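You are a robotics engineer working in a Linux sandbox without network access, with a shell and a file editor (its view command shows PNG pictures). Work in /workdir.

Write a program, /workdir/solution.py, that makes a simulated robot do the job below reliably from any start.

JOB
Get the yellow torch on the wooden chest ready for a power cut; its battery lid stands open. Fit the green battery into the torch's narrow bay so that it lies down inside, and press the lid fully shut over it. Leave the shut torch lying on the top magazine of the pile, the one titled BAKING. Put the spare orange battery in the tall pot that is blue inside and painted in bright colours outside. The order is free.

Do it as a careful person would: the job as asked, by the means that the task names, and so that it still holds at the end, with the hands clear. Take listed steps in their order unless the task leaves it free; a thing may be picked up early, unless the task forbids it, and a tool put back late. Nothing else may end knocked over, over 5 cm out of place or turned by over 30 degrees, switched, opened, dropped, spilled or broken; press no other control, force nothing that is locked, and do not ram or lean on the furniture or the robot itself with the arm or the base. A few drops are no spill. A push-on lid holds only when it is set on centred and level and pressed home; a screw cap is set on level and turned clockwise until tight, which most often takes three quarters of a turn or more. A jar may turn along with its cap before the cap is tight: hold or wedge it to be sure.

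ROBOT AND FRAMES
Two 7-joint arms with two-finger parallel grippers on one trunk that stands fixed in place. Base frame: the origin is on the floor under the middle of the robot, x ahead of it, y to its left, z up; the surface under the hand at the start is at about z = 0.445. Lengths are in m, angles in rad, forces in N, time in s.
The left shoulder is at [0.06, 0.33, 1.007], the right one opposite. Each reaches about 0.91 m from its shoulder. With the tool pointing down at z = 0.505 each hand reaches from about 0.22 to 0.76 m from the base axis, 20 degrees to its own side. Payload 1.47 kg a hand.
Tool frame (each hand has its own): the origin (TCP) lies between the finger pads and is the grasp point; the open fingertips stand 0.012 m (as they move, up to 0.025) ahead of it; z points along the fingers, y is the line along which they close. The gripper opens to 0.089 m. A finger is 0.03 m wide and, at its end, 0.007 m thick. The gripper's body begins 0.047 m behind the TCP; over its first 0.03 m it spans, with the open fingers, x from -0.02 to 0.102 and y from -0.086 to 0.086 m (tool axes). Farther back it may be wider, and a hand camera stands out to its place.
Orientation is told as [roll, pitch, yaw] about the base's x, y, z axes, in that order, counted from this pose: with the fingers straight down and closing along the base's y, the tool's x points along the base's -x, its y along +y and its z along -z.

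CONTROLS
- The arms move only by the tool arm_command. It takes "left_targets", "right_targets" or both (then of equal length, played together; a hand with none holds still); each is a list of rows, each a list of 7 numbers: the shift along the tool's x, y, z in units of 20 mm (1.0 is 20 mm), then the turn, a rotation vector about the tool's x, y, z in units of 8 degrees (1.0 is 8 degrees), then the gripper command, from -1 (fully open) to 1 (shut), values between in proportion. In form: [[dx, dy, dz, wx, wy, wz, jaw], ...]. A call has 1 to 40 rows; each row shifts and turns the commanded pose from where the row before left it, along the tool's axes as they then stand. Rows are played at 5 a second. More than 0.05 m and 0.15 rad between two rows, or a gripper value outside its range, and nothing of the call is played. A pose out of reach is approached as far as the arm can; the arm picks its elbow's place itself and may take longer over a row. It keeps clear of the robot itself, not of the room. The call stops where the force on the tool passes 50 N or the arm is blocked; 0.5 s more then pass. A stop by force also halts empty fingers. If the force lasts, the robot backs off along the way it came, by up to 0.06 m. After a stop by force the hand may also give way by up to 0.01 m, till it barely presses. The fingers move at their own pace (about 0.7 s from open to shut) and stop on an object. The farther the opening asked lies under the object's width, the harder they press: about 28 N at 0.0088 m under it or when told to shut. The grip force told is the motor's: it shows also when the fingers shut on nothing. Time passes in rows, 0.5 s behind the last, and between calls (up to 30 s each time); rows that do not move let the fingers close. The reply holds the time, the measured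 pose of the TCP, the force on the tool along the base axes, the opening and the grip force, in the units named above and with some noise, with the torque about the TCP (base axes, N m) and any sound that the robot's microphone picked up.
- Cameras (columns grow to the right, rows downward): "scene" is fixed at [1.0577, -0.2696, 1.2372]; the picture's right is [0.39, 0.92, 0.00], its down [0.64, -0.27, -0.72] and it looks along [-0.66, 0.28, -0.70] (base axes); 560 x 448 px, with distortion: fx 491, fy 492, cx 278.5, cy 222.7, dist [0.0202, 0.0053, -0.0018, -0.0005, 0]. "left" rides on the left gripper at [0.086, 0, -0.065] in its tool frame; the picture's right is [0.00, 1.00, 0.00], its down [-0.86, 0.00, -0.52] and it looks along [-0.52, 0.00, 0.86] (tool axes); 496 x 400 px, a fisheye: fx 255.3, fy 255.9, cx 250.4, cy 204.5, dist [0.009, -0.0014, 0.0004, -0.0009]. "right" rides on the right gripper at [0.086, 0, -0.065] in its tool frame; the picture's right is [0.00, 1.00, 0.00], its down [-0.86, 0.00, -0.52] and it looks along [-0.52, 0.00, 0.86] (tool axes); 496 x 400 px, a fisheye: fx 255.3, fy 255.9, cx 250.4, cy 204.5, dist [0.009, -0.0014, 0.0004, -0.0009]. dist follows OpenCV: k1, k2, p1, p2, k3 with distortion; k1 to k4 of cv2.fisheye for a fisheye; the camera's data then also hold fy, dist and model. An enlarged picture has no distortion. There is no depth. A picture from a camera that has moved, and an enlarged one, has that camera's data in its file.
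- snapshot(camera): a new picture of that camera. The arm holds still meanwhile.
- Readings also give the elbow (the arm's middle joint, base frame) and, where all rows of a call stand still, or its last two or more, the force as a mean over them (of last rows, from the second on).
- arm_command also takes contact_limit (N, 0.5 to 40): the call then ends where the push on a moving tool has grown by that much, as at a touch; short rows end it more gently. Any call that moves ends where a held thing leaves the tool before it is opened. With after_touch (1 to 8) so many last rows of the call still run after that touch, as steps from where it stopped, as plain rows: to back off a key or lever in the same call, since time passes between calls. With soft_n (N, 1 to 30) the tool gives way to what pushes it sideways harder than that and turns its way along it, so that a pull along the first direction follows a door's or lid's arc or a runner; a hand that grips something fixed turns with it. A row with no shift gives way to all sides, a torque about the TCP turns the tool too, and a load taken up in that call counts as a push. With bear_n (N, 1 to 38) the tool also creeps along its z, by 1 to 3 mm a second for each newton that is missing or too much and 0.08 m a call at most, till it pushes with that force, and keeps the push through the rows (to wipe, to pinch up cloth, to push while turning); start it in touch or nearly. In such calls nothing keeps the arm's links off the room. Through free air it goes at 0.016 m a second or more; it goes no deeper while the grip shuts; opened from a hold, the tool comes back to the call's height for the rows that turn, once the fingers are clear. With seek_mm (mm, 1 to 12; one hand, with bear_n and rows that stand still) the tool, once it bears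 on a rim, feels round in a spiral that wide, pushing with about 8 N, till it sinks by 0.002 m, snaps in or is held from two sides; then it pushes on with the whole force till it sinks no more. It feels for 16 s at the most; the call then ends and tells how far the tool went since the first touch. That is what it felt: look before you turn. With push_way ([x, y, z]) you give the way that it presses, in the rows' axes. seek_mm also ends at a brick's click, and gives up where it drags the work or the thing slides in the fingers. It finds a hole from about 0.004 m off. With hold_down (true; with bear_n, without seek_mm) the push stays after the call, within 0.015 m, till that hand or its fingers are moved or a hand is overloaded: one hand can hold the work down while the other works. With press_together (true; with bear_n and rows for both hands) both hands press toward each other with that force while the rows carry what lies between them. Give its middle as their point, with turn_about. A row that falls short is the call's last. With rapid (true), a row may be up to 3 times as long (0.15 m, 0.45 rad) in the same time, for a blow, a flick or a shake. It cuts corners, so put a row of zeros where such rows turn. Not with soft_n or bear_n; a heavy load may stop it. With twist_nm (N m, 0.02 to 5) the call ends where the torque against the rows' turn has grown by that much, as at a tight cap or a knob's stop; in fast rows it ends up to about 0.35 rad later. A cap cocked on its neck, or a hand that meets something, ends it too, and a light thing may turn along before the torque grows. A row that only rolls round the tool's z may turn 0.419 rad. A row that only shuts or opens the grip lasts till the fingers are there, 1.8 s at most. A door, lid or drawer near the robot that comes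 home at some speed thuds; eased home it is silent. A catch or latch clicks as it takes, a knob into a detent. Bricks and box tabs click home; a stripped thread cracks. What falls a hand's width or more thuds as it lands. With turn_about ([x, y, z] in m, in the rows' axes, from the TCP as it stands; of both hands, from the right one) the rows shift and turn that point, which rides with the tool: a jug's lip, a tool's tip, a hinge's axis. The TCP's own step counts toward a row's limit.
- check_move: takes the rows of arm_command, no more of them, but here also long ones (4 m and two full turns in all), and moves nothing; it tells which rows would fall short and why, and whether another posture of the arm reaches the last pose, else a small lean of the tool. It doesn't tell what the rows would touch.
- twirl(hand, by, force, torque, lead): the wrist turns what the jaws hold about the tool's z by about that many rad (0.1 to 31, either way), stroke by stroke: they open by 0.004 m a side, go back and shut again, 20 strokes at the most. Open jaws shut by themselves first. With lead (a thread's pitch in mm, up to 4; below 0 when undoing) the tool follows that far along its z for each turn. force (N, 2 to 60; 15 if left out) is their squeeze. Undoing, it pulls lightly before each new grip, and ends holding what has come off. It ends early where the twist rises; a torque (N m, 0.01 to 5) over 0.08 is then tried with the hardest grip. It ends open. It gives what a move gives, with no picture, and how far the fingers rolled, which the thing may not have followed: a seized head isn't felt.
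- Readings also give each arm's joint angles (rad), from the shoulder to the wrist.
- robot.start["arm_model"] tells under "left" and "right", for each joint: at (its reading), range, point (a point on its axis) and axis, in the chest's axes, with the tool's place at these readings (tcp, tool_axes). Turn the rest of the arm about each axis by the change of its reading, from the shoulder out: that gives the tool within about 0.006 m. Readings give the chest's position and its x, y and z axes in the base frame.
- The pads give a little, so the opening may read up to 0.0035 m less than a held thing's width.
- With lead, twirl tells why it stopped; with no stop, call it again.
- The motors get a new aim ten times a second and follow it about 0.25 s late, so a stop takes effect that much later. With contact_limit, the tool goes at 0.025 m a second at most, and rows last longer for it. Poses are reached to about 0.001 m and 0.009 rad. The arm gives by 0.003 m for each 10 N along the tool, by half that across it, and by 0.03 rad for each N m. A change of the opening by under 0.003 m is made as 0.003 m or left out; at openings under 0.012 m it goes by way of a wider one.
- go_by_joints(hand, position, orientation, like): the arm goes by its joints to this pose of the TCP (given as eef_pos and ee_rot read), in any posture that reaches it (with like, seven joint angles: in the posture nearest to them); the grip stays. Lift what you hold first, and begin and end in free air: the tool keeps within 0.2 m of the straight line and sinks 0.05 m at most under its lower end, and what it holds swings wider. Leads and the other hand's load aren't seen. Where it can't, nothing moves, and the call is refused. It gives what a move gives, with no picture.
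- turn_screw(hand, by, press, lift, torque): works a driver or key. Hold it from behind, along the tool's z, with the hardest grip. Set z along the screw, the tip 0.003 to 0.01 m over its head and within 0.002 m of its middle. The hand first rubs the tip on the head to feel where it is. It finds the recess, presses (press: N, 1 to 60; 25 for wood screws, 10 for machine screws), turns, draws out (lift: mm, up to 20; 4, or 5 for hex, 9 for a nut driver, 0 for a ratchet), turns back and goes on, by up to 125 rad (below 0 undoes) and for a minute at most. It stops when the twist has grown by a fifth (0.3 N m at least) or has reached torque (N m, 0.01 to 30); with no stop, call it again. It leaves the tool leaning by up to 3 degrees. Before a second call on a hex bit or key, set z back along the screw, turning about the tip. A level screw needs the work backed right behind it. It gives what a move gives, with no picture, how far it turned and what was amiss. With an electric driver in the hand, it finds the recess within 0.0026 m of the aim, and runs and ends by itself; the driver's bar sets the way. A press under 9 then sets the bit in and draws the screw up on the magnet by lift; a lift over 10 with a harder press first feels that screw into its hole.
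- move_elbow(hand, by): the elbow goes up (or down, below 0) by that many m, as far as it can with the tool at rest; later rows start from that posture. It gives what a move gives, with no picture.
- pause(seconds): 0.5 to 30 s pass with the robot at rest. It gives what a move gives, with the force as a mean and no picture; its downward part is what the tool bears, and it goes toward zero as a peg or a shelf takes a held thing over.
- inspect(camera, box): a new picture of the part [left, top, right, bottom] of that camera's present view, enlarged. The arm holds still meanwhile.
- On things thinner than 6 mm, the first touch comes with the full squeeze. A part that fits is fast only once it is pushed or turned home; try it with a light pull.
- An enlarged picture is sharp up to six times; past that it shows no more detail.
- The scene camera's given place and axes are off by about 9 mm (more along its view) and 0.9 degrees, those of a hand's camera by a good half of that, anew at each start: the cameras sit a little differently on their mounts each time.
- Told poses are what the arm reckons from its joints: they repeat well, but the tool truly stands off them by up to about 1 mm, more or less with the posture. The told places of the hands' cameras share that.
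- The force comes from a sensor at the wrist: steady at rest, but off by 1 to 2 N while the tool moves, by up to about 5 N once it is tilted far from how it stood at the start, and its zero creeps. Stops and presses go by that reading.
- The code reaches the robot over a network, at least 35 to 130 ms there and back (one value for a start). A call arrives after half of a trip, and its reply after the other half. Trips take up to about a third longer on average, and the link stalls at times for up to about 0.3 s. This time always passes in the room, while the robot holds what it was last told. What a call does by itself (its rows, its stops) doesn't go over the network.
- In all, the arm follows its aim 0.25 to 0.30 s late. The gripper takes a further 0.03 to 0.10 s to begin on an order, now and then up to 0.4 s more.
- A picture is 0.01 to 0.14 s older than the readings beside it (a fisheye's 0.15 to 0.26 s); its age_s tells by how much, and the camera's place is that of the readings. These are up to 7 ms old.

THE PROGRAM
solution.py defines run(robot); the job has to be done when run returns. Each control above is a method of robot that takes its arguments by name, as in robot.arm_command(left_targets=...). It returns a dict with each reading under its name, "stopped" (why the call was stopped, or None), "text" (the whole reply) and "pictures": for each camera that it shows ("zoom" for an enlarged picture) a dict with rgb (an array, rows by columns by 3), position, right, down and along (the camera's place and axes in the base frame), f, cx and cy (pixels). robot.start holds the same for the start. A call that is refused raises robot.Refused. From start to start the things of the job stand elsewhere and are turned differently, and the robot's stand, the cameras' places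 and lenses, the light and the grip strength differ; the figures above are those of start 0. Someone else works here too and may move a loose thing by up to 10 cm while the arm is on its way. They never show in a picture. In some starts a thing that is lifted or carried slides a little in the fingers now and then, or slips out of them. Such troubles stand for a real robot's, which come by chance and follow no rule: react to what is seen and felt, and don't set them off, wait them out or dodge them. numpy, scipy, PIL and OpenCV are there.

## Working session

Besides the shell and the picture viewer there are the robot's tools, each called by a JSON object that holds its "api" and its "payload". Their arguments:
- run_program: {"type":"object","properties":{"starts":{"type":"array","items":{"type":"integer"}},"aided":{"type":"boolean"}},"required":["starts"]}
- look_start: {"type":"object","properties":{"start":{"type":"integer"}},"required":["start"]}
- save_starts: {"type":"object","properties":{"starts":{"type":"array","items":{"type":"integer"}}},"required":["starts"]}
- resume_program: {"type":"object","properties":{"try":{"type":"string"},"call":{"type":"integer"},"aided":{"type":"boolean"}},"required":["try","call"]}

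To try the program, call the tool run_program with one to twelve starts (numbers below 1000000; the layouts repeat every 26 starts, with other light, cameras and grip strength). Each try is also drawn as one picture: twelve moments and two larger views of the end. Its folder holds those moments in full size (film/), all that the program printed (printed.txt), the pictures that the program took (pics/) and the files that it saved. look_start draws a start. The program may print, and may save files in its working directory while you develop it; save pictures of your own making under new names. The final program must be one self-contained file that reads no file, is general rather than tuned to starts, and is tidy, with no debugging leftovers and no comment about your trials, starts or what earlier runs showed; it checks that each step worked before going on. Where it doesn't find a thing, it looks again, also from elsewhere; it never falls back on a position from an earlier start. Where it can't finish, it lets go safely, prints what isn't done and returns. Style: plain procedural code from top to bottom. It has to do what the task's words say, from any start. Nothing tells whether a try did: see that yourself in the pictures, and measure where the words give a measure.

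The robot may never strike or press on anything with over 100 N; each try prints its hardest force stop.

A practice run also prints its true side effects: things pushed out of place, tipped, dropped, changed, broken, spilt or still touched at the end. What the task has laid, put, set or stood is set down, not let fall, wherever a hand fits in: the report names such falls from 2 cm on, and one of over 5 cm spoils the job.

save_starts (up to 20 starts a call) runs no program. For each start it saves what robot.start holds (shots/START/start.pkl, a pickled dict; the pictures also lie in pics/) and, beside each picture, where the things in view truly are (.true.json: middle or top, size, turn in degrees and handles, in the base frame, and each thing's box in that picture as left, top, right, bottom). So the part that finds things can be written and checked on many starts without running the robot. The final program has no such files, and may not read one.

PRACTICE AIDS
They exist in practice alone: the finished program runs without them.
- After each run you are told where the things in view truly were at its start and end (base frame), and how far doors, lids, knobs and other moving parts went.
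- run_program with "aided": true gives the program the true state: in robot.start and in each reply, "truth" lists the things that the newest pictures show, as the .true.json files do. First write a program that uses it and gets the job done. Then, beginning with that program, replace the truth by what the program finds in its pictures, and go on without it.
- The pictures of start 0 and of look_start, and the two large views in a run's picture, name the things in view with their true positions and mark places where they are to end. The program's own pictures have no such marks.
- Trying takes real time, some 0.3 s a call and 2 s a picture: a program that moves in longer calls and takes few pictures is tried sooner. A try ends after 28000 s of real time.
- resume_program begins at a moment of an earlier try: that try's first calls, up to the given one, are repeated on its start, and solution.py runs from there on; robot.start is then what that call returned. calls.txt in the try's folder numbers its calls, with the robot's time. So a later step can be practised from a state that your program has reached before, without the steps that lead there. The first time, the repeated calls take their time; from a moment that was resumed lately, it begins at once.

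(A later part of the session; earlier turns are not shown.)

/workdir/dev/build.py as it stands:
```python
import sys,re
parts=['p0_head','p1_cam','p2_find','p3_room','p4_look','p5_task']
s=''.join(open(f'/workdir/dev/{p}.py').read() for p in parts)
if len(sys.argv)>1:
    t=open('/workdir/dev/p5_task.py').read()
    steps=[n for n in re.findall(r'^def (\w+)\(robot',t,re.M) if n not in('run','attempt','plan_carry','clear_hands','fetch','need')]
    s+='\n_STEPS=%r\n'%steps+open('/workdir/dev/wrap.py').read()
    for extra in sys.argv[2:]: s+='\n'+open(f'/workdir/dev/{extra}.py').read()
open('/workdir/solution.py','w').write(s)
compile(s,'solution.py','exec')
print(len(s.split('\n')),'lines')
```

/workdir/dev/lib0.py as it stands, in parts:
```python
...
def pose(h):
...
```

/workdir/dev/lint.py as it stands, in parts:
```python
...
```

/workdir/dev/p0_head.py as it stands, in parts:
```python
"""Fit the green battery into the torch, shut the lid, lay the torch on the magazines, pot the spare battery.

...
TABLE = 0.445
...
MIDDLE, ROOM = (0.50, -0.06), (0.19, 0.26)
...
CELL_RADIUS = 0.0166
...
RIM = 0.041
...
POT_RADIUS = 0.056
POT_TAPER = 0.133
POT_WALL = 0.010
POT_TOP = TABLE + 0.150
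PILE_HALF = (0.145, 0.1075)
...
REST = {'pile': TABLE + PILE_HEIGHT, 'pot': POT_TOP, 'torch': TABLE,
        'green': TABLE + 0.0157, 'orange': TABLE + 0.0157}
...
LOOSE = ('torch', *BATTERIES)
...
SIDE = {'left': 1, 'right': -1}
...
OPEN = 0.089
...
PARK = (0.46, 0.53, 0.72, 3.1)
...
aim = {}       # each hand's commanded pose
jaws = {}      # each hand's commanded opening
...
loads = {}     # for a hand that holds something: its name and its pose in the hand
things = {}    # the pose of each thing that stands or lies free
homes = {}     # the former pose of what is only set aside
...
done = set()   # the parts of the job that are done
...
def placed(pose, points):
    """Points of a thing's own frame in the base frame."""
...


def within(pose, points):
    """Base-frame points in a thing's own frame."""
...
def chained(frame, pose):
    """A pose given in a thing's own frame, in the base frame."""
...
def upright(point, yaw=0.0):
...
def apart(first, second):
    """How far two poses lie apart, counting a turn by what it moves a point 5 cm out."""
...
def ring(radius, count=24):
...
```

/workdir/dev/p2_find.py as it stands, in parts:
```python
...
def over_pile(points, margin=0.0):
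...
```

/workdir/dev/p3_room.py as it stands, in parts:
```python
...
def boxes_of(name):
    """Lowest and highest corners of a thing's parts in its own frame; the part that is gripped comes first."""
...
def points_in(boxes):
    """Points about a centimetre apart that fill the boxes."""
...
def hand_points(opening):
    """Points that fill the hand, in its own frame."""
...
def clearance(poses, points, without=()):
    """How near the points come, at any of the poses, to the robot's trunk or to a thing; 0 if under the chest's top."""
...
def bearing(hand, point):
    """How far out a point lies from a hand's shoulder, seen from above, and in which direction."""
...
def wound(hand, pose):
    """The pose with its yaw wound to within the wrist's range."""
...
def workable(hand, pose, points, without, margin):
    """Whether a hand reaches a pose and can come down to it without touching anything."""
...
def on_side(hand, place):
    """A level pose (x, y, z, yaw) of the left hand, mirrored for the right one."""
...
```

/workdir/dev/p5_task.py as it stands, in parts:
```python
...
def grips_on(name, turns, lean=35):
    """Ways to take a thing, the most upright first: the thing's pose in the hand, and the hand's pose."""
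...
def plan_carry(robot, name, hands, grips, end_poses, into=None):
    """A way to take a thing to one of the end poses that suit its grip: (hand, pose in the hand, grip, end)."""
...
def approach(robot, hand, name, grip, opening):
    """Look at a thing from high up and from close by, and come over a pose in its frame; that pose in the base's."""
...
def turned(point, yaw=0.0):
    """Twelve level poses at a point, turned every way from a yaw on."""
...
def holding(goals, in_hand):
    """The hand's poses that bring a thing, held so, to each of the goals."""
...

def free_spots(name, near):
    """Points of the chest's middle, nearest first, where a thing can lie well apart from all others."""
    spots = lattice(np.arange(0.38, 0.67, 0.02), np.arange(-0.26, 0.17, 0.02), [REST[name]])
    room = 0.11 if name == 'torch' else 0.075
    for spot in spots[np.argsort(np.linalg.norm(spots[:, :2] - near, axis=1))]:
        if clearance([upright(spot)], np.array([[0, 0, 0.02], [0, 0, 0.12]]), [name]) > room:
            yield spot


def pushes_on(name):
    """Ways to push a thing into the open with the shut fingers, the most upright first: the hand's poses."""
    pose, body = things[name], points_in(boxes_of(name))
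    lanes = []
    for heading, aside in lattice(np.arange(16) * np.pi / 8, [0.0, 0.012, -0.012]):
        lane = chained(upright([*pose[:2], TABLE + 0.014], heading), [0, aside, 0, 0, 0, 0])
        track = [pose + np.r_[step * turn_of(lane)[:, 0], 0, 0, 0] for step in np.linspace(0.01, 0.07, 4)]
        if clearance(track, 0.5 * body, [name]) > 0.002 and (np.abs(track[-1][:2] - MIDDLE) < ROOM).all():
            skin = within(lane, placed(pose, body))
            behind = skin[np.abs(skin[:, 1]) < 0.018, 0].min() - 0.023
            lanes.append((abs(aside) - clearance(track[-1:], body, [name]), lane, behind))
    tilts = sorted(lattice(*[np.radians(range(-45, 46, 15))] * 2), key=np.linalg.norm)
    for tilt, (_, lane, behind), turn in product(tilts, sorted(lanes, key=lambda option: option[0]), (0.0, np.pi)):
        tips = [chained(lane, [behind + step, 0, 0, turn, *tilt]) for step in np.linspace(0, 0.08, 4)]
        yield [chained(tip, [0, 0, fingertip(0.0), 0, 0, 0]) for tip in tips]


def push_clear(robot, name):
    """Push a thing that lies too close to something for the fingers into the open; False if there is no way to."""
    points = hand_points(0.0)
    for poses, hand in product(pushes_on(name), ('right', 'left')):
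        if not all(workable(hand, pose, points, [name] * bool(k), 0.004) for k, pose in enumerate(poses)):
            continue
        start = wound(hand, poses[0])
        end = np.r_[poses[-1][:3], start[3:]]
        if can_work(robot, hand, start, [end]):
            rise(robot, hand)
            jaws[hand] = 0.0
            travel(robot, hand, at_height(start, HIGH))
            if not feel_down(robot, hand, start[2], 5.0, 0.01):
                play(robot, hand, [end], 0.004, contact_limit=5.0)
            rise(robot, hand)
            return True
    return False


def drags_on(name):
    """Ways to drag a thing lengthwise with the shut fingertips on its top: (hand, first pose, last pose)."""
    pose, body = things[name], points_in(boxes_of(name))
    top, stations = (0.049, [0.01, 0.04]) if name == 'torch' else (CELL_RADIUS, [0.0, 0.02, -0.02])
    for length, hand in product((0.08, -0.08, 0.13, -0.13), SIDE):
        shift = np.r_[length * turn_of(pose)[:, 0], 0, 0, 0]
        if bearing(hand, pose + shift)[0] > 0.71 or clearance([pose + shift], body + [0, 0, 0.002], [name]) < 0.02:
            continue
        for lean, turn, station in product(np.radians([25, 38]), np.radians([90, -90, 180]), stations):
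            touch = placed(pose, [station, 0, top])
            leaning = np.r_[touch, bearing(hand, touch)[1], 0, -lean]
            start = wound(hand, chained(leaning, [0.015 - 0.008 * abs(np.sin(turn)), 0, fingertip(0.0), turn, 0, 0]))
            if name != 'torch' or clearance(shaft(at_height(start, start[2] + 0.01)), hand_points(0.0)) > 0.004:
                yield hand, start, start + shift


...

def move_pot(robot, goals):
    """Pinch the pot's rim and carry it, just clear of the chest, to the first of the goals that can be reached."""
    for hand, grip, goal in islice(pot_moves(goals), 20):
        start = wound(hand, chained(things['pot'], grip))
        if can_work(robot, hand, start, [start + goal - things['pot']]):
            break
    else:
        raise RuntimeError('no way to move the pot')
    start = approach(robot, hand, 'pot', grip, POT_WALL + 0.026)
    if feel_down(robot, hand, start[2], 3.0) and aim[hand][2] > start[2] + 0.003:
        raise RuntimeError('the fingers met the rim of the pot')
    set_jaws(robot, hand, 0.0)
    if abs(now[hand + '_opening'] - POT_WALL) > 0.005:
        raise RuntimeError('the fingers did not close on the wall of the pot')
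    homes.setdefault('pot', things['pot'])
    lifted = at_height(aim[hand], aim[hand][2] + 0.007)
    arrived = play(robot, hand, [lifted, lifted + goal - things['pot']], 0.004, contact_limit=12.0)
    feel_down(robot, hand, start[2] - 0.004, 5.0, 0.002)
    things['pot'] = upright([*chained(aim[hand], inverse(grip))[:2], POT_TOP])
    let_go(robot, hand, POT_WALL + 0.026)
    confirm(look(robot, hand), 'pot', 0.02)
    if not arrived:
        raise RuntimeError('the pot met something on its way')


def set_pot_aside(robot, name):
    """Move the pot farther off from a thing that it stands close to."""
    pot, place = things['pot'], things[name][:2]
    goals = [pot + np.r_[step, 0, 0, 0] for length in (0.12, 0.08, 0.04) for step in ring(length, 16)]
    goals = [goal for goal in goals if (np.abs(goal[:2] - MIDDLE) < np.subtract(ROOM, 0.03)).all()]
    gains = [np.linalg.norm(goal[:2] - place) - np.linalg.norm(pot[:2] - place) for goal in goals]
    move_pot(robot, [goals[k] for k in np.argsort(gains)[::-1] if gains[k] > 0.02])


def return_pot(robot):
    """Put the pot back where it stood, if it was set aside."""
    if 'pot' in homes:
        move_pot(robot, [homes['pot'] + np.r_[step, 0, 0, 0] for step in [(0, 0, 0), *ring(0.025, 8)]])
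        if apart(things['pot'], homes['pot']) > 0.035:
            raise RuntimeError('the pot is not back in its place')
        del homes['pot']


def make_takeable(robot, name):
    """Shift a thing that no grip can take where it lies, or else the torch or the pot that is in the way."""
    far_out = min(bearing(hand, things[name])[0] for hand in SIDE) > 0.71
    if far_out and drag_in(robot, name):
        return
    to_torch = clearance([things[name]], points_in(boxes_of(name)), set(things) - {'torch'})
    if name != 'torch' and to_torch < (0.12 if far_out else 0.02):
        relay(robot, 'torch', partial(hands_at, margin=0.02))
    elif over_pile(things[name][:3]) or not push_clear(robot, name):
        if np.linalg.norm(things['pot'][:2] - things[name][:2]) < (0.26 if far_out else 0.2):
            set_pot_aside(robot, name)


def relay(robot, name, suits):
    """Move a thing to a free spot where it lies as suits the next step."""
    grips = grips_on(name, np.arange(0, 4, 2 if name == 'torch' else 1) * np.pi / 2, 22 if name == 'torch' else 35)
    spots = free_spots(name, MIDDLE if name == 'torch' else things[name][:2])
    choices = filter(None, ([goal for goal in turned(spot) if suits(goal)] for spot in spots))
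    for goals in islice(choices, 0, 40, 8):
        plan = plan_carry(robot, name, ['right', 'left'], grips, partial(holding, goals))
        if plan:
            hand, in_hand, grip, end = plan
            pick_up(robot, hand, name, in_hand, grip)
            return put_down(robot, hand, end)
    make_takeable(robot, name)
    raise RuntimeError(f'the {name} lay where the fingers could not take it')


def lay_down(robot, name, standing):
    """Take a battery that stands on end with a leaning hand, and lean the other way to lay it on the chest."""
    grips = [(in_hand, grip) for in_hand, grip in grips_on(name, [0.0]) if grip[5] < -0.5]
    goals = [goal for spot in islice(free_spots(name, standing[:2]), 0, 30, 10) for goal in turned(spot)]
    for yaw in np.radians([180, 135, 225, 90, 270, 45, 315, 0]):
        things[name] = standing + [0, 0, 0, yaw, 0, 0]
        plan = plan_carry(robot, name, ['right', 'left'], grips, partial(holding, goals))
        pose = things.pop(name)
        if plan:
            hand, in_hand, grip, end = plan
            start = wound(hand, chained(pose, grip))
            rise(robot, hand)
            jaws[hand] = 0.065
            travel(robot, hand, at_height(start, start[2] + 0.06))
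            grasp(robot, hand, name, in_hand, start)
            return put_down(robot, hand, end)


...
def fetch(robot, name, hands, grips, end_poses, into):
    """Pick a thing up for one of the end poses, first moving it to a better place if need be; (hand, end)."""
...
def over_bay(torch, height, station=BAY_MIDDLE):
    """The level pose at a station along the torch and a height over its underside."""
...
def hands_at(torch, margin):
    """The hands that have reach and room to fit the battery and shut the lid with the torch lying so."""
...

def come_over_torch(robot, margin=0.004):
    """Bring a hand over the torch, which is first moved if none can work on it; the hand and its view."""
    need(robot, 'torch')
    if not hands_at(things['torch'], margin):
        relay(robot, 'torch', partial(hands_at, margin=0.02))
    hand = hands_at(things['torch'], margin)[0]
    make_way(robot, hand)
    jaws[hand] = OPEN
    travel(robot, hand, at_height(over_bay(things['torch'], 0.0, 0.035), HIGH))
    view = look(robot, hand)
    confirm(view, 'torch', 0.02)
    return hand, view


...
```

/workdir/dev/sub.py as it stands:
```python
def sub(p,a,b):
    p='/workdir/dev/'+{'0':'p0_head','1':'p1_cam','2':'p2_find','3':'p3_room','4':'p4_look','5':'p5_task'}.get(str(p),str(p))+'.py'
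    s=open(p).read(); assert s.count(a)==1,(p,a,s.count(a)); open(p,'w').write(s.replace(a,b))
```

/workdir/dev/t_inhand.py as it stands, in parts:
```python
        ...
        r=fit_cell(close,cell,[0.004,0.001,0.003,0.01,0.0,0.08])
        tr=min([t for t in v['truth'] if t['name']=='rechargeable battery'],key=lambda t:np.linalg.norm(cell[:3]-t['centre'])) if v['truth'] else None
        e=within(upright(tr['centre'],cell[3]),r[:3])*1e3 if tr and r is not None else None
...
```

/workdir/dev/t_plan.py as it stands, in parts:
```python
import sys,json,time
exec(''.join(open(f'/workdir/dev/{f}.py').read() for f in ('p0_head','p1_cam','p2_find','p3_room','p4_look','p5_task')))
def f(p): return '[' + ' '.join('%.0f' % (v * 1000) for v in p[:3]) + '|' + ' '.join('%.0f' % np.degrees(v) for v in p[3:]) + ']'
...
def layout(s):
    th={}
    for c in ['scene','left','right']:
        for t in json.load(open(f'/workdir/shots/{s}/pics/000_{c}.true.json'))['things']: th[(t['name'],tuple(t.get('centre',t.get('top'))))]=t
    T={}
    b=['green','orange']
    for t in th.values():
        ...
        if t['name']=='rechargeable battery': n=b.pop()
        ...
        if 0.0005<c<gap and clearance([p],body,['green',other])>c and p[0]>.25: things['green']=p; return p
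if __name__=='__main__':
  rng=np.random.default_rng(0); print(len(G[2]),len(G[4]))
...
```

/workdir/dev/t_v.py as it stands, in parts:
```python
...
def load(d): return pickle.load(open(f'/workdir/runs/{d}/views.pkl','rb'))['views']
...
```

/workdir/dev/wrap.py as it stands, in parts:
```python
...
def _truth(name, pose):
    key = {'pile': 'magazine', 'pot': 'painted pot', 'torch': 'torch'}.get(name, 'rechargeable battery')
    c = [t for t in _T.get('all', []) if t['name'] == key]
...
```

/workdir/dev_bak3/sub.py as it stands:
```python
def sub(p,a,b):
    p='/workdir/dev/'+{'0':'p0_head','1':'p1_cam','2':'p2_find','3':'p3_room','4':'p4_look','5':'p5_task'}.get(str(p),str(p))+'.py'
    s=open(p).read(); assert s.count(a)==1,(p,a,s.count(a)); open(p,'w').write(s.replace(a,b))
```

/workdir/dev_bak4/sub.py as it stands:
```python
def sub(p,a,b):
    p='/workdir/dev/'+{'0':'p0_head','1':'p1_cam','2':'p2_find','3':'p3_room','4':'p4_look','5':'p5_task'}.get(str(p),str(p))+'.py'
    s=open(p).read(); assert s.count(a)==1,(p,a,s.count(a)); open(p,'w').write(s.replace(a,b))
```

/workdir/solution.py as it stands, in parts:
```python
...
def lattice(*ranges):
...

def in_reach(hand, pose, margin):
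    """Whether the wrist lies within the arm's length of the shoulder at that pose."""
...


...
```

```bash
cd /workdir && grep -n "def over_pile" -A10 dev/p2_find.py && cat > /tmp/p.py <<'E'
import sys; sys.path.insert(0,'dev')
from sub import sub
sub(5,'''def pot_moves(goals):
    """Ways to carry the pot by its rim, unturned and straight, to one of the goals: (hand, grip, goal)."""
    skin = np.vstack([ring(POT_RADIUS - POT_TAPER * depth) - [0, 0, depth] for depth in np.linspace(0, 0.14, 7)])
    points = hand_points(POT_WALL + 0.026)
    for goal in goals:
        track = np.linspace(things['pot'], goal, 8)
        if clearance(track[1:], skin, ['pot']) < 0.004 or clearance([goal], skin, ['pot']) < 0.012:
            continue
        for hand, heading, side in product(('right', 'left'), np.arange(8) * np.pi / 4, (1, -1)):
            wall = [0, side * (POT_WALL / 2 - POT_RADIUS), -0.008, 0, side * np.arctan(POT_TAPER), 0]
            grip = chained(upright([0, 0, 0], heading), wall)
            if all(workable(hand, chained(pot, grip), points, ['pot'], 0.012) for pot in track):
                yield hand, grip, goal
''','''def pot_can_go(goal):
    """Whether the straight way from the pot's place to a goal is free for it."""
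    skin = np.vstack([ring(POT_RADIUS - POT_TAPER * depth) - [0, 0, depth] for depth in np.linspace(0, 0.14, 7)])
    return clearance(np.linspace(things['pot'], goal, 8)[1:], skin, ['pot']) > 0.005


def pot_moves(goals):
    """Ways to carry the pot by its rim, unturned and straight, to one of the goals: (hand, grip, goal)."""
    points = hand_points(POT_WALL + 0.026)
    for goal in filter(pot_can_go, goals):
        track = np.linspace(things['pot'], goal, 8)
        for hand, heading, side in product(('right', 'left'), np.arange(8) * np.pi / 4, (1, -1)):
            wall = [0, side * (POT_WALL / 2 - POT_RADIUS), -0.008, 0, side * np.arctan(POT_TAPER), 0]
            grip = chained(upright([0, 0, 0], heading), wall)
            if all(workable(hand, chained(pot, grip), points, ['pot'], 0.012) for pot in track):
                yield hand, grip, goal
''')
sub(5,"""    start = approach(robot, hand, 'pot', grip, POT_WALL + 0.026)
""","""    start = approach(robot, hand, 'pot', grip, POT_WALL + 0.026)
    if not pot_can_go(goal):
        raise RuntimeError('the way of the pot is no longer free')
""")
sub(5,"'the pot met something on its way'","'the pot was stopped on its way'")
sub(5,"""        if np.linalg.norm(things['pot'][:2] - things[name][:2]) < (0.26 if far_out else 0.2):
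""","""        if 'pot' in things and np.linalg.norm(things['pot'][:2] - things[name][:2]) < (0.26 if far_out else 0.2):
""")
E
python /tmp/p.py && cat > dev/t_mc.py <<'E'
"""planner-level Monte Carlo with idealised motions"""
import sys,json,time
exec(''.join(open(f'/workdir/dev/{f}.py').read() for f in ('p0_head','p1_cam','p2_find','p3_room','p4_look','p5_task')))
def f(p): return '[' + ' '.join('%.0f' % (v * 1000) for v in p[:2]) + '|%.0f]' % np.degrees(p[3])
def layout(s):
    th={}
    for c in ['scene','left','right']:
        for t in json.load(open(f'/workdir/shots/{s}/pics/000_{c}.true.json'))['things']: th[(t['name'],tuple(t.get('centre',t.get('top'))))]=t
    T={}; b=['green','orange']
    for t in th.values():
        n={'magazine':'pile','painted pot':'pot','torch':'torch'}.get(t['name'])
        if t['name']=='rechargeable battery': n=b.pop()
        if n=='pile' and t['centre'][2]<.478: continue
        if n: T[n]=upright([*t['centre'][:2],REST[n]],np.radians(t['yaw']+90))
    T['pot'][3]=0
    return T
ACT=[]
can_work=lambda *a: True
def pick_up(robot,hand,name,in_hand,grip): things.pop(name); loads[hand]=(name,in_hand)
def put_down(robot,hand,end):
    name,in_hand=loads.pop(hand); things[name]=chained(end,in_hand); ACT.append('relay '+name)
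def push_clear(robot,name):
    points=hand_points(0.0)
    for poses,hand in product(pushes_on(name),('right','left')):
        if all(workable(hand,pose,points,[name]*bool(k),0.004) for k,pose in enumerate(poses)):
            things[name]=things[name]+np.r_[(poses[-1]-poses[0])[:3]*.85,0,0,0]; ACT.append('push '+name); return True
    return False
def drag_in(robot,name):
    for hand,start,end in drags_on(name):
        if all(workable(hand,pose,hand_points(0.0),[name],0.005) for pose in (start,end)):
            things[name]=things[name]+np.r_[(end-start)[:3],0,0,0]; ACT.append('drag '+name); return True
    return False
def move_pot(robot,goals):
    for hand,grip,goal in pot_moves(goals):
        homes.setdefault('pot',things['pot']); things['pot']=goal; ACT.append('pot'); return
    raise RuntimeError('no way to move the pot')
def s_orange(robot):
    fetch(robot,'orange',['right','left'],grips_on('orange',[0.0,np.pi]),lambda in_hand: turned([*things['pot'][:2],POT_TOP-0.026]),'pot'); loads.clear()
def s_green(robot):
    if not hands_at(things['torch'],.012): relay(robot,'torch',partial(hands_at,margin=0.02))
    mouth=RIM+CELL_RADIUS
    fetch(robot,'green',hands_at(things['torch'],0.004),grips_on('green',[0.0],12),lambda in_hand: holding([over_bay(things['torch'],mouth-0.005)],in_hand),'torch'); loads.clear()
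def s_lid(robot):
    if not hands_at(things['torch'],.004): relay(robot,'torch',partial(hands_at,margin=0.02))
def s_torch(robot):
    pile=things['pile']; edge=np.argmax(np.abs(within(pile,things['torch'][:3])[:2])/PILE_HALF)
    fetch(robot,'torch',['left','right'],grips_on('torch',[0.0,np.pi],22),partial(holding,turned(pile[:3],pile[3])[3*edge::6]),'pile'); loads.clear()
def whole(T):
    things.clear(); things.update({k:v.copy() for k,v in T.items()}); done.clear(); loads.clear(); homes.clear(); ACT.clear()
    for h in SIDE: aim[h]=on_side(h,PARK); jaws[h]=OPEN
    for part,step in (('orange',s_orange),('green',s_green),('lid',s_lid),('torch',s_torch),('pot',return_pot)):
        for trial in range(6):
            n=len(ACT)
            try: step(None); done.add(part); break
            except RuntimeError as e:
                if len(ACT)==n: return 'FAIL %s: %s'%(part,e)
        else: return 'FAIL %s: loops'%part
    return 'ok'
def moved(rng,T,names,gap=0.01):
    T=dict(T)
    for name in names:
        things.clear(); things.update(T); done.clear()
        body=points_in(boxes_of(name))+[0,0,.002]
        for _ in range(100):
            a=rng.uniform(0,6.283); p=T[name]+np.r_[rng.uniform(.05,.1)*np.array([np.cos(a),np.sin(a)]),0,rng.uniform(-.6,.6),0,0]
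            if clearance([p],body,[name])>gap and .27<p[0]<.78 and p[1]>-.36: T[name]=p; break
    return T
if __name__=='__main__':
    mode,seed,count=sys.argv[1],int(sys.argv[2]),int(sys.argv[3]); rng=np.random.default_rng(seed); bad=0
    for i in range(count):
        s=i%26; T=layout(s)
        if (i//26+seed)%2: T['green'],T['orange']=T['orange'],T['green']
        if mode=='moved': T=moved(rng,T,rng.choice(LOOSE,rng.integers(1,3),replace=False))
        if mode=='pot':
            things.clear(); things.update(T); done.clear(); name=LOOSE[i%3]; body=points_in(boxes_of(name))+[0,0,.002]
            while True:
                p=upright([*(T['pot'][:2]+rng.uniform(-.15,.15,2)),REST[name]],rng.uniform(0,6.3)); c=clearance([p],body,[name])
                if .002<c<.04 and clearance([p],body,[name,'pot'])>c and p[0]>.29 and p[1]>-.34: T[name]=p; break
        t=time.time(); r=whole(T); bad+=r!='ok'
        if r!='ok' or 'pot' in ACT or len(ACT)>2: print(i,s,r,ACT,'%.0fs'%(time.time()-t),' '.join(k[0:2]+f(v) for k,v in T.items()) if r!='ok' else '',flush=True)
    print('bad',bad,'of',count)
E
export OMP_NUM_THREADS=1; (timeout 500 python dev/t_mc.py plain 0 52 > /tmp/mc_a.txt 2>&1 &) ; timeout 500 python dev/t_mc.py pot 0 78 > /tmp/mc_b.txt 2>&1; cat /tmp/mc_a.txt /tmp/mc_b.txt
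```

```text
79:def over_pile(points, margin=0.0):
80-    if 'pile' not in things:
81-        return np.zeros(np.shape(points)[:-1], bool)
82-    return (np.abs(within(things['pile'], points))[..., :2] < np.add(PILE_HALF, margin)).all(axis=-1)
83-
84-
85-def resting(name, spots):
86-    """Poses of a thing at spots [x, y, yaw]: on the chest, on the pile or, the torch, sloping from the pile's edge."""
87-    poses = np.zeros((len(spots), 6))
88-    poses[:, [0, 1, 3]], poses[:, 2] = spots, REST[name]
89-    if name in LOOSE:
24 24 ok ['pot', 'push torch', 'pot'] 16s 
50 24 ok ['relay torch', 'pot', 'relay torch', 'pot'] 11s 
bad 0 of 52
0 0 FAIL green: loops ['push torch', 'push torch', 'push torch', 'push torch', 'push torch', 'push torch'] 33s or[690 -61|-44] to[499 -304|15] pi[519 294|181] gr[596 -106|154] po[458 -235|0]
4 4 FAIL green: no way to move the pot [] 26s or[582 -124|-1] to[501 30|229] pi[524 294|181] gr[381 50|335] po[304 46|0]
7 7 ok ['pot', 'pot'] 8s 
9 9 ok ['pot', 'pot'] 8s 
13 13 ok ['relay torch', 'push green', 'relay green'] 22s 
14 14 ok ['push orange', 'push orange', 'push orange'] 98s 
18 18 ok ['push torch', 'push torch', 'relay torch'] 17s 
20 20 ok ['pot', 'pot'] 25s 
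21 21 ok ['push torch', 'relay torch', 'relay green'] 7s 
24 24 ok ['pot', 'relay torch', 'pot'] 10s 
33 7 ok ['pot', 'relay green', 'relay torch', 'pot'] 6s 
36 10 ok ['push torch', 'relay torch', 'relay green'] 10s 
37 11 FAIL green: no way to move the pot [] 30s or[639 -279|191] to[457 -180|72] pi[369 194|181] gr[382 -100|47] po[293 -127|0]
```

```bash
cd /workdir && cat > /tmp/t0.py <<'E'
import sys; sys.path.insert(0,'/workdir/dev')
import t_mc; from t_mc import *
T=layout(0); T['torch']=upright([.499,-.304,TABLE],np.radians(15))
_p=t_mc.push_clear
def pc(robot,name):
    a=f(things[name]); r=_p(robot,name); print('push',a,f(things[name])); return r
t_mc.push_clear=pc
print(whole(T),ACT)
E
OMP_NUM_THREADS=1 python /tmp/t0.py; cat /tmp/mc_b.txt | tail -8
```

```text
push [499 -304|15] [547 -256|15]
push [547 -256|15] [499 -304|15]
push [499 -304|15] [547 -256|15]
push [547 -256|15] [499 -304|15]
push [499 -304|15] [547 -256|15]
push [547 -256|15] [499 -304|15]
FAIL green: loops ['push torch', 'push torch', 'push torch', 'push torch', 'push torch', 'push torch']
14 14 ok ['push orange', 'push orange', 'push orange'] 98s 
18 18 ok ['push torch', 'push torch', 'relay torch'] 17s 
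20 20 ok ['pot', 'pot'] 25s 
21 21 ok ['push torch', 'relay torch', 'relay green'] 7s 
24 24 ok ['pot', 'relay torch', 'pot'] 10s 
33 7 ok ['pot', 'relay green', 'relay torch', 'pot'] 6s 
36 10 ok ['push torch', 'relay torch', 'relay green'] 10s 
37 11 FAIL green: no way to move the pot [] 30s or[639 -279|191] to[457 -180|72] pi[369 194|181] gr[382 -100|47] po[293 -127|0]
```

```bash
cd /workdir && pkill -f t_mc.py; cat > /tmp/p.py <<'E'
import sys; sys.path.insert(0,'dev')
from sub import sub
sub(5,"""    lanes = []
    for heading, aside in""","""    lanes, room = [], clearance([pose], body, [name])
    for heading, aside in""")
sub(5,"""        if clearance(track, 0.5 * body, [name]) > 0.002 and (np.abs(track[-1][:2] - MIDDLE) < ROOM).all():
            skin = within(lane, placed(pose, body))
            behind = skin[np.abs(skin[:, 1]) < 0.018, 0].min() - 0.023
            lanes.append((abs(aside) - clearance(track[-1:], body, [name]), lane, behind))
""","""        gain = clearance(track[-1:], body, [name]) - room
        if gain > 0.005 and clearance(track, 0.5 * body, [name]) > 0.002 and in_room(track[-1]):
            skin = within(lane, placed(pose, body))
            lanes.append((abs(aside) - gain, lane, skin[np.abs(skin[:, 1]) < 0.018, 0].min() - 0.023))
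""")
sub(5,'''def free_spots(name, near):''','''def in_room(pose):
    return (np.abs(pose[:2] - MIDDLE) < ROOM).all()


def free_spots(name, near):''')
sub(5,'''def move_pot(robot, goals):
    """Pinch the pot's rim and carry it, just clear of the chest, to the first of the goals that can be reached."""
    for hand, grip, goal in islice(pot_moves(goals), 20):
        start = wound(hand, chained(things['pot'], grip))
        if can_work(robot, hand, start, [start + goal - things['pot']]):
            break
    else:
        raise RuntimeError('no way to move the pot')
    start = approach(''','''def carry_pot(robot, hand, grip, goal):
    """Pinch the pot's rim and carry it, just clear of the chest, to a goal."""
    start = approach(''')
sub(5,'''def set_pot_aside(robot, name):
    """Move the pot farther off from a thing that it stands close to."""
    pot, place = things['pot'], things[name][:2]
    goals = [pot + np.r_[step, 0, 0, 0] for length in (0.12, 0.08, 0.04) for step in ring(length, 16)]
    goals = [goal for goal in goals if (np.abs(goal[:2] - MIDDLE) < np.subtract(ROOM, 0.03)).all()]
    gains = [np.linalg.norm(goal[:2] - place) - np.linalg.norm(pot[:2] - place) for goal in goals]
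    move_pot(robot, [goals[k] for k in np.argsort(gains)[::-1] if gains[k] > 0.02])
''','''def move_pot(robot, goals):
    """Move the pot to the first of the goals that it can be brought to; False if there is none."""
    for hand, grip, goal in islice(pot_moves(goals), 20):
        start = wound(hand, chained(things['pot'], grip))
        if can_work(robot, hand, start, [start + goal - things['pot']]):
            carry_pot(robot, hand, grip, goal)
            return True
    return False


def set_pot_aside(robot, name):
    """Move the pot farther off from a thing that it stands close to; False if it does not, or cannot be moved."""
    if 'pot' not in things or np.linalg.norm(things['pot'][:2] - things[name][:2]) > 0.24:
        return False
    pot, place = things['pot'], things[name][:2]
    goals = [pot + np.r_[step, 0, 0, 0] for length in (0.12, 0.08, 0.04) for step in ring(length, 16)]
    gains = [np.linalg.norm(goal[:2] - place) - np.linalg.norm(pot[:2] - place) for goal in goals]
    return move_pot(robot, [goals[k] for k in np.argsort(gains)[::-1] if gains[k] > 0.02 and in_room(goals[k])])
''')
sub(5,"""        move_pot(robot, [homes['pot'] + np.r_[step, 0, 0, 0] for step in [(0, 0, 0), *ring(0.025, 8)]])
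        if apart(things['pot'], homes['pot']) > 0.035:
""","""        goals = [homes['pot'] + np.r_[step, 0, 0, 0] for step in [(0, 0, 0), *ring(0.025, 8)]]
        if not move_pot(robot, goals) or apart(things['pot'], homes['pot']) > 0.035:
""")
s=open('dev/p5_task.py').read()
a=s.index('def make_takeable'); b=s.index('def relay(')
s=s[:a]+'''def make_takeable(robot, name):
    """Shift a thing that no grip can take where it lies, or else the pot or the torch that is in the way."""
    far_out = min(bearing(hand, things[name])[0] for hand in SIDE) > 0.71
    if far_out and drag_in(robot, name):
        return
    to_torch = clearance([things[name]], points_in(boxes_of(name)), set(things) - ({'torch'} - {name}))
    if name == 'torch' or to_torch > (0.12 if far_out else 0.02):
        if not over_pile(things[name][:3]) and push_clear(robot, name) or set_pot_aside(robot, name):
            return
    if name != 'torch' and to_torch < 0.12:
        relay(robot, 'torch', partial(hands_at, margin=0.02))


'''+s[b:]
s=s.replace("set(things) - ({'torch'} - {name}))","set(things) - {'torch'})")
open('dev/p5_task.py','w').write(s)
s=open('dev/t_mc.py').read()
s=s.replace("""ACT.append('pot'); return
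    raise RuntimeError('no way to move the pot')""","""ACT.append('pot'); return True
    return False""")
open('dev/t_mc.py','w').write(s)
E
python /tmp/p.py; python dev/lint.py | tail -5; export OMP_NUM_THREADS=1; (timeout 560 python dev/t_mc.py moved 0 260 > /tmp/mc_a.txt 2>&1 &) ; timeout 560 python dev/t_mc.py pot 0 78 > /tmp/mc_b.txt 2>&1; cat /tmp/mc_a.txt; echo; cat /tmp/mc_b.txt
```

```text
shadow /lay_torch hand
shadow /clear_hands hand
shadow /park_hands hand
shadow /run hand
unused globals ['run']
17 17 FAIL orange: the orange lay where the fingers could not take it [] 6s or[758 -71|125] to[459 -90|98] pi[407 194|181] gr[691 -224|99] po[369 -252|0]
36 10 FAIL green: the torch lay where the fingers could not take it ['push torch'] 1s or[719 -144|-35] to[569 -89|16] pi[535 166|181] gr[588 -181|-73] po[414 -181|0]
50 24 ok ['pot', 'push torch', 'push torch', 'pot'] 23s 
76 24 ok ['pot', 'push torch', 'pot'] 16s 
88 10 FAIL green: the torch lay where the fingers could not take it ['push torch'] 1s or[719 -144|-35] to[569 -89|16] pi[535 166|181] gr[581 -185|-18] po[414 -181|0]
97 19 FAIL green: the green lay where the fingers could not take it [] 5s or[437 -219|-37] to[580 61|253] pi[455 294|181] gr[773 -9|63] po[375 52|0]
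128 24 ok ['pot', 'relay torch', 'pot'] 8s 
154 24 ok ['relay torch', 'push green', 'relay green'] 23s 
175 19 ok ['relay torch', 'relay orange', 'relay green'] 8s 
180 24 ok ['pot', 'relay torch', 'pot'] 13s 
197 15 FAIL green: the torch lay where the fingers could not take it [] 3s or[588 -213|253] to[741 50|253] pi[387 244|181] gr[668 -162|-77] po[479 -32|0]
208 0 FAIL orange: the orange lay where the fingers could not take it [] 5s or[778 -34|-67] to[471 49|-24] pi[519 294|181] gr[596 -106|154] po[458 -235|0]
258 24 ok ['relay torch', 'pot', 'relay torch', 'pot'] 11s 
bad 6 of 260

4 4 ok ['relay torch', 'push green', 'relay green'] 56s 
6 6 ok ['pot', 'pot'] 8s 
7 7 ok ['pot', 'pot'] 8s 
9 9 ok ['pot', 'pot'] 7s 
11 11 ok ['pot', 'pot'] 23s 
13 13 ok ['relay torch', 'push green', 'relay green'] 23s 
18 18 FAIL green: the torch lay where the fingers could not take it [] 10s or[678 -61|35] to[418 -212|50] pi[485 260|181] gr[342 -160|65] po[345 -318|0]
20 20 ok ['pot', 'pot'] 23s 
21 21 ok ['push torch', 'relay torch', 'relay green'] 7s 
24 24 ok ['pot', 'relay torch', 'pot'] 8s 
33 7 ok ['pot', 'relay green', 'relay torch', 'pot'] 7s 
36 10 ok ['pot', 'relay green', 'pot'] 6s 
37 11 ok ['pot', 'relay torch', 'pot'] 23s 
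38 12 ok ['push orange', 'pot', 'pot'] 53s 
45 19 ok ['push torch', 'push torch', 'relay green'] 16s 
50 24 ok ['relay torch', 'pot', 'relay torch', 'pot'] 12s 
56 4 ok ['pot', 'relay torch', 'pot'] 27s 
59 7 ok ['pot', 'pot'] 14s 
```

```bash
cd /workdir && pkill -f t_mc.py; cat > /tmp/t0.py <<'E'
import sys; sys.path.insert(0,'/workdir/dev')
import t_mc; from t_mc import *
import re
def parse(s):
    T={}
    for k,x,y,a in re.findall(r'(\w\w)\[(-?\d+) (-?\d+)\|(-?\d+)\]',s):
        n={'or':'orange','to':'torch','pi':'pile','gr':'green','po':'pot'}[k]; T[n]=upright([int(x)/1e3,int(y)/1e3,REST[n]],np.radians(int(a)))
    return T
for nm in ('push_clear','drag_in','set_pot_aside','relay','plan_carry'):
    def w(nm=nm,g=getattr(t_mc,nm)):
        def h(robot,name,*a):
            b=f(things[name])
            r='raise'
            try: r=g(robot,name,*a); return r
            finally:
                if nm!='plan_carry' or r: print('  ',nm,name,b,'->',f(things[name]) if name in things else '',r if nm!='plan_carry' else r[0])
        setattr(t_mc,nm,h)
    w()
for s in sys.argv[1:]: print(s); print(whole(parse(s)),ACT)
E
OMP_NUM_THREADS=1 python /tmp/t0.py 'or[719 -144|-35] to[569 -89|16] pi[535 166|181] gr[588 -181|-73] po[414 -181|0]' 'or[588 -213|253] to[741 50|253] pi[387 244|181] gr[668 -162|-77] po[479 -32|0]' 'or[678 -61|35] to[418 -212|50] pi[485 260|181] gr[342 -160|65] po[345 -318|0]'
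```

```text
or[719 -144|-35] to[569 -89|16] pi[535 166|181] gr[588 -181|-73] po[414 -181|0]
   plan_carry orange [719 -144|-35] -> [719 -144|-35] right
   push_clear torch [569 -89|16] -> [632 -63|16] True
   relay torch [569 -89|16] -> [632 -63|16] raise
   push_clear torch [632 -63|16] -> [632 -63|16] False
   set_pot_aside torch [632 -63|16] -> [632 -63|16] False
   relay torch [632 -63|16] -> [632 -63|16] raise
FAIL green: the torch lay where the fingers could not take it ['push torch']
or[588 -213|253] to[741 50|253] pi[387 244|181] gr[668 -162|-77] po[479 -32|0]
   plan_carry orange [588 -213|253] -> [588 -213|253] right
   drag_in torch [741 50|253] -> [741 50|253] False
   push_clear torch [741 50|253] -> [741 50|253] False
   set_pot_aside torch [741 50|253] -> [741 50|253] False
   relay torch [741 50|253] -> [741 50|253] raise
FAIL green: the torch lay where the fingers could not take it []
or[678 -61|35] to[418 -212|50] pi[485 260|181] gr[342 -160|65] po[345 -318|0]
   plan_carry orange [678 -61|35] -> [678 -61|35] right
   push_clear torch [418 -212|50] -> [418 -212|50] False
   set_pot_aside torch [418 -212|50] -> [418 -212|50] False
   relay torch [418 -212|50] -> [418 -212|50] raise
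FAIL green: the torch lay where the fingers could not take it []
```

```bash
cd /workdir && cat dev/t_moves.py | head -40; python dev/t_moves.py 2>&1 | tail -50 | cut -c1-200
```

```text
import re,glob,numpy as np
for f in sorted(glob.glob('runs/*/log.txt')):
    prev=None; out=[]; held=False
    for l in open(f):
        if ' w 0.03' in l or ' w 0.05' in l[:0] or ' w 0.02' in l: held=True
        if ' truth ' in l:
            cur=[(m[0],np.array(eval(m[1]))) for m in re.findall(r'([rtp])(\[[^\]]*\])/',l)]
            if prev and not held:
                for k,p in cur:
                    c=[q for kk,q in prev if kk==k]
                    gone=[q for q in c if all(np.linalg.norm(q-pp)>.002 for kk,pp in cur if kk==k)]
                    if gone and min(np.linalg.norm(p-q) for q in c)>.03 and abs(p[2]-gone[0][2])<.003 and np.linalg.norm(p-gone[0])<.11:
                        d=min(np.hypot(p[0]-.06,abs(p[1])-.33),9); out.append(f'{k}{gone[0][:2]}->{p[:2]} {np.linalg.norm(p-gone[0]):.3f} sh {d:.3f} t={l.split()[0]}')
            prev=cur; held=False
    if out: print(f.split('/')[1],out)
016_start7 ['r[0.559 0.023]->[0.572 0.076] 0.055 sh 0.572 t=220.6']
017_start28 ['t[ 0.309 -0.055]->[ 0.342 -0.104] 0.059 sh 0.361 t=301.6']
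017_start34 ['t[ 0.704 -0.106]->[ 0.656 -0.152] 0.066 sh 0.622 t=63.2']
017_start36 ['t[ 0.571 -0.088]->[ 0.625 -0.123] 0.064 sh 0.602 t=292.4']
019_start36 ['r[ 0.561 -0.203]->[ 0.604 -0.259] 0.071 sh 0.549 t=301.1']
021_start36 ['t[ 0.545 -0.077]->[ 0.509 -0.01 ] 0.076 sh 0.551 t=731.9', 'r[0.527 0.002]->[0.575 0.003] 0.048 sh 0.610 t=806.8', 't[ 0.509 -0.01 ]->[ 0.564 -0.015] 0.055 sh 0.594 t=806.8', 'r[ 0.527 -
024_start58 ['r[ 0.512 -0.102]->[ 0.53  -0.168] 0.068 sh 0.497 t=76.4']
025_start52 ['r[ 0.69  -0.061]->[ 0.739 -0.016] 0.067 sh 0.748 t=125.1']
025_start56 ['r[ 0.582 -0.124]->[ 0.501 -0.178] 0.097 sh 0.466 t=118.6']
025_start64 ['r[ 0.642 -0.12 ]->[ 0.58 -0.06] 0.086 sh 0.586 t=113.0']
030_start84 ['r[ 0.559 -0.06 ]->[ 0.624 -0.087] 0.070 sh 0.614 t=305.4', 'r[ 0.624 -0.087]->[ 0.67  -0.132] 0.064 sh 0.641 t=459.4', 'r[ 0.67  -0.132]->[ 0.67  -0.034] 0.098 sh 0.678 t=613.2', 'r[ 0.6
033_start18 ['r[ 0.678 -0.061]->[ 0.648 -0.118] 0.064 sh 0.625 t=221.3']
036_start114 ['t[ 0.57  -0.089]->[ 0.634 -0.102] 0.065 sh 0.618 t=116.5', 't[ 0.634 -0.102]->[ 0.562 -0.08 ] 0.075 sh 0.561 t=169.6']
036_start42 ['t[ 0.56  -0.017]->[0.574 0.05 ] 0.068 sh 0.585 t=104.7']
038_start43 ['t[ 0.499 -0.053]->[ 0.458 -0.032] 0.046 sh 0.497 t=219.3']
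039_start109 ['r[ 0.516 -0.243]->[ 0.467 -0.215] 0.056 sh 0.423 t=78.6']
043_start24 ['p[ 0.568 -0.083]->[ 0.527 -0.122] 0.057 sh 0.511 t=62.0']
```

```bash
cd /workdir && cat > /tmp/p.py <<'E'
import sys; sys.path.insert(0,'dev')
from sub import sub
s=open('dev/p5_task.py').read()
a=s.index('def make_takeable'); b=s.index('def lay_down(')
s=s[:a]+'''def make_takeable(robot, name):
    """Shift a thing that no grip can take where it lies, or else what is in the way."""
    far_out = distance_out(things[name]) > 0.71
    if far_out and drag_in(robot, name):
        return
    gaps = {other: clearance([things[name]], points_in(boxes_of(name)), set(things) - {other})
            for other in LOOSE if other in things and other != name}
    if gaps.get('torch', 1.0) < (0.12 if far_out else 0.02) and lay_elsewhere(robot, 'torch', roomy):
        return
    if push_clear(robot, name) or set_pot_aside(robot, name):
        return
    for other in sorted(gaps, key=gaps.get):
        if gaps[other] < (0.12 if other == 'torch' else 0.06):
            if lay_elsewhere(robot, other, lambda goal: True) or push_clear(robot, other):
                return


def relay(robot, name, suits):
    """Move a thing to where it lies as suits the next step; if it cannot be taken, make room and give up the step."""
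    if not lay_elsewhere(robot, name, suits):
        make_takeable(robot, name)
        raise RuntimeError(f'the {name} lay where the fingers could not take it')


'''+s[b:]
open('dev/p5_task.py','w').write(s)
sub(5,'''def free_spots(name, near):
    """Points of the chest's middle, nearest first, where a thing can lie well apart from all others."""
    spots = lattice(np.arange(0.38, 0.67, 0.02), np.arange(-0.26, 0.17, 0.02), [REST[name]])
    room = 0.11 if name == 'torch' else 0.075
    for spot in spots[np.argsort(np.linalg.norm(spots[:, :2] - near, axis=1))]:
        if clearance([upright(spot)], np.array([[0, 0, 0.02], [0, 0, 0.12]]), [name]) > room:
            yield spot
''','''def free_spots(name, near):
    """Points of the chest's middle where a thing can lie apart from all others: the roomy and near ones first."""
    spots = lattice(np.arange(0.38, 0.67, 0.02), np.arange(-0.26, 0.17, 0.02), [REST[name]])
    spots = spots[np.argsort(np.linalg.norm(spots[:, :2] - near, axis=1))]
    rooms = np.array([clearance([upright(spot)], np.array([[0, 0, 0.02], [0, 0, 0.12]]), [name]) for spot in spots])
    ample, least = (0.11, 0.08) if name == 'torch' else (0.075, 0.055)
    return [*spots[rooms > ample], *spots[(rooms > least) & (rooms <= ample)]]


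def lay_elsewhere(robot, name, suits):
    """Move a thing to a free spot, and to a pose there that suits; False if there is no way to."""
    grips = grips_on(name, np.arange(0, 4, 2 if name == 'torch' else 1) * np.pi / 2, 22 if name == 'torch' else 35)
    body = points_in(boxes_of(name))
    choices = ([goal for goal in turned(spot) if clearance([goal], body, [name]) > 0.02 and suits(goal)]
               for spot in free_spots(name, MIDDLE if name == 'torch' else things[name][:2]))
    for goals in islice(filter(None, choices), 0, 40, 8):
        plan = plan_carry(robot, name, ['right', 'left'], grips, partial(holding, goals))
        if plan:
            hand, in_hand, grip, end = plan
            pick_up(robot, hand, name, in_hand, grip)
            put_down(robot, hand, end)
            return True
    return False
''')
sub(5,"""    points = hand_points(0.0)
    for poses, hand in product(pushes_on(name), ('right', 'left')):
""","""    if over_pile(things[name][:3]):
        return False
    points = hand_points(0.0)
    for poses, hand in product(pushes_on(name), ('right', 'left')):
""")
sub(5,"""        if bearing(hand, pose + shift)[0] > 0.71 or clearance([pose + shift], body + [0, 0, 0.002], [name]) < 0.02:
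            continue
""","""        nearer = distance_out(pose + shift) < max(0.71, distance_out(pose) - 0.015)
        if not nearer or clearance([pose + shift / 2, pose + shift], body + [0, 0, 0.002], [name]) < 0.015:
            continue
""")
sub(3,'''def in_reach(hand''','''def distance_out(pose):
    """How far out a pose lies from the nearer shoulder."""
    return min(bearing(hand, pose)[0] for hand in SIDE)


def in_reach(hand''')
sub(5,'''def come_over_torch(''','''def roomy(torch):
    """Whether there is ample room to work on the torch lying so."""
    return bool(hands_at(torch, 0.02))


def come_over_torch(''')
sub(5,"relay(robot, 'torch', partial(hands_at, margin=0.02))","relay(robot, 'torch', roomy)")
sub(5,"for spot in islice(free_spots(name, standing[:2]), 0, 30, 10) for","for spot in free_spots(name, standing[:2])[:30:10] for")
E
python /tmp/p.py; python dev/build.py >/dev/null; python dev/lint.py | grep -v shadow; cp final_v3.py solution.py; export OMP_NUM_THREADS=1; (timeout 570 python dev/t_mc.py moved 0 260 > /tmp/mc_a.txt 2>&1 &) ; timeout 570 python dev/t_mc.py moved 1 260 > /tmp/mc_b.txt 2>&1; cat /tmp/mc_a.txt; echo; cat /tmp/mc_b.txt
```

```text
unused globals ['run']
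50 24 ok ['pot', 'push torch', 'push torch', 'pot'] 22s 
76 24 ok ['pot', 'push torch', 'pot'] 17s 
86 8 ok ['drag torch', 'drag torch', 'relay torch'] 6s 
97 19 FAIL green: the green lay where the fingers could not take it [] 5s or[437 -219|-37] to[580 61|253] pi[455 294|181] gr[773 -9|63] po[375 52|0]
128 24 ok ['pot', 'relay torch', 'pot'] 13s 
154 24 ok ['relay torch', 'push green', 'relay green'] 23s 
175 19 ok ['relay torch', 'relay orange', 'relay green'] 8s 
180 24 ok ['pot', 'relay torch', 'pot'] 13s 
197 15 FAIL green: the torch lay where the fingers could not take it [] 3s or[588 -213|253] to[741 50|253] pi[387 244|181] gr[668 -162|-77] po[479 -32|0]
208 0 FAIL orange: the orange lay where the fingers could not take it [] 6s or[778 -34|-67] to[471 49|-24] pi[519 294|181] gr[596 -106|154] po[458 -235|0]
258 24 ok ['relay torch', 'pot', 'relay torch', 'pot'] 11s 
bad 3 of 260

36 10 FAIL green: loops ['relay torch', 'relay torch', 'relay torch', 'relay torch', 'relay torch', 'relay torch', 'relay torch'] 33s or[535 -227|-39] to[637 -44|24] pi[535 166|181] gr[760 -107|-37] po[414 -181|0]
45 19 ok ['relay orange', 'relay torch', 'relay green'] 3s 
73 21 FAIL orange: the orange lay where the fingers could not take it [] 5s or[755 56|255] to[500 25|81] pi[530 294|181] gr[573 -84|198] po[537 -218|0]
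76 24 ok ['push torch', 'pot', 'push torch', 'pot'] 22s 
128 24 ok ['pot', 'relay torch', 'pot'] 10s 
156 0 FAIL green: the green lay where the fingers could not take it [] 5s or[596 -106|154] to[552 57|-36] pi[519 294|181] gr[771 -98|-65] po[458 -235|0]
180 24 ok ['relay torch', 'pot', 'push torch', 'pot'] 18s 
218 10 FAIL orange: loops ['relay torch', 'relay torch', 'relay torch', 'relay torch', 'relay torch', 'relay torch'] 25s or[766 -120|-16] to[569 -89|16] pi[535 166|181] gr[535 -227|-39] po[414 -181|0]
225 17 FAIL green: the green lay where the fingers could not take it ['relay torch'] 11s or[691 -224|99] to[467 -120|84] pi[407 194|181] gr[770 -97|108] po[369 -252|0]
232 24 ok ['relay torch', 'pot', 'relay torch', 'pot'] 10s 
258 24 ok ['pot', 'relay torch', 'pot'] 13s 
bad 5 of 260
```

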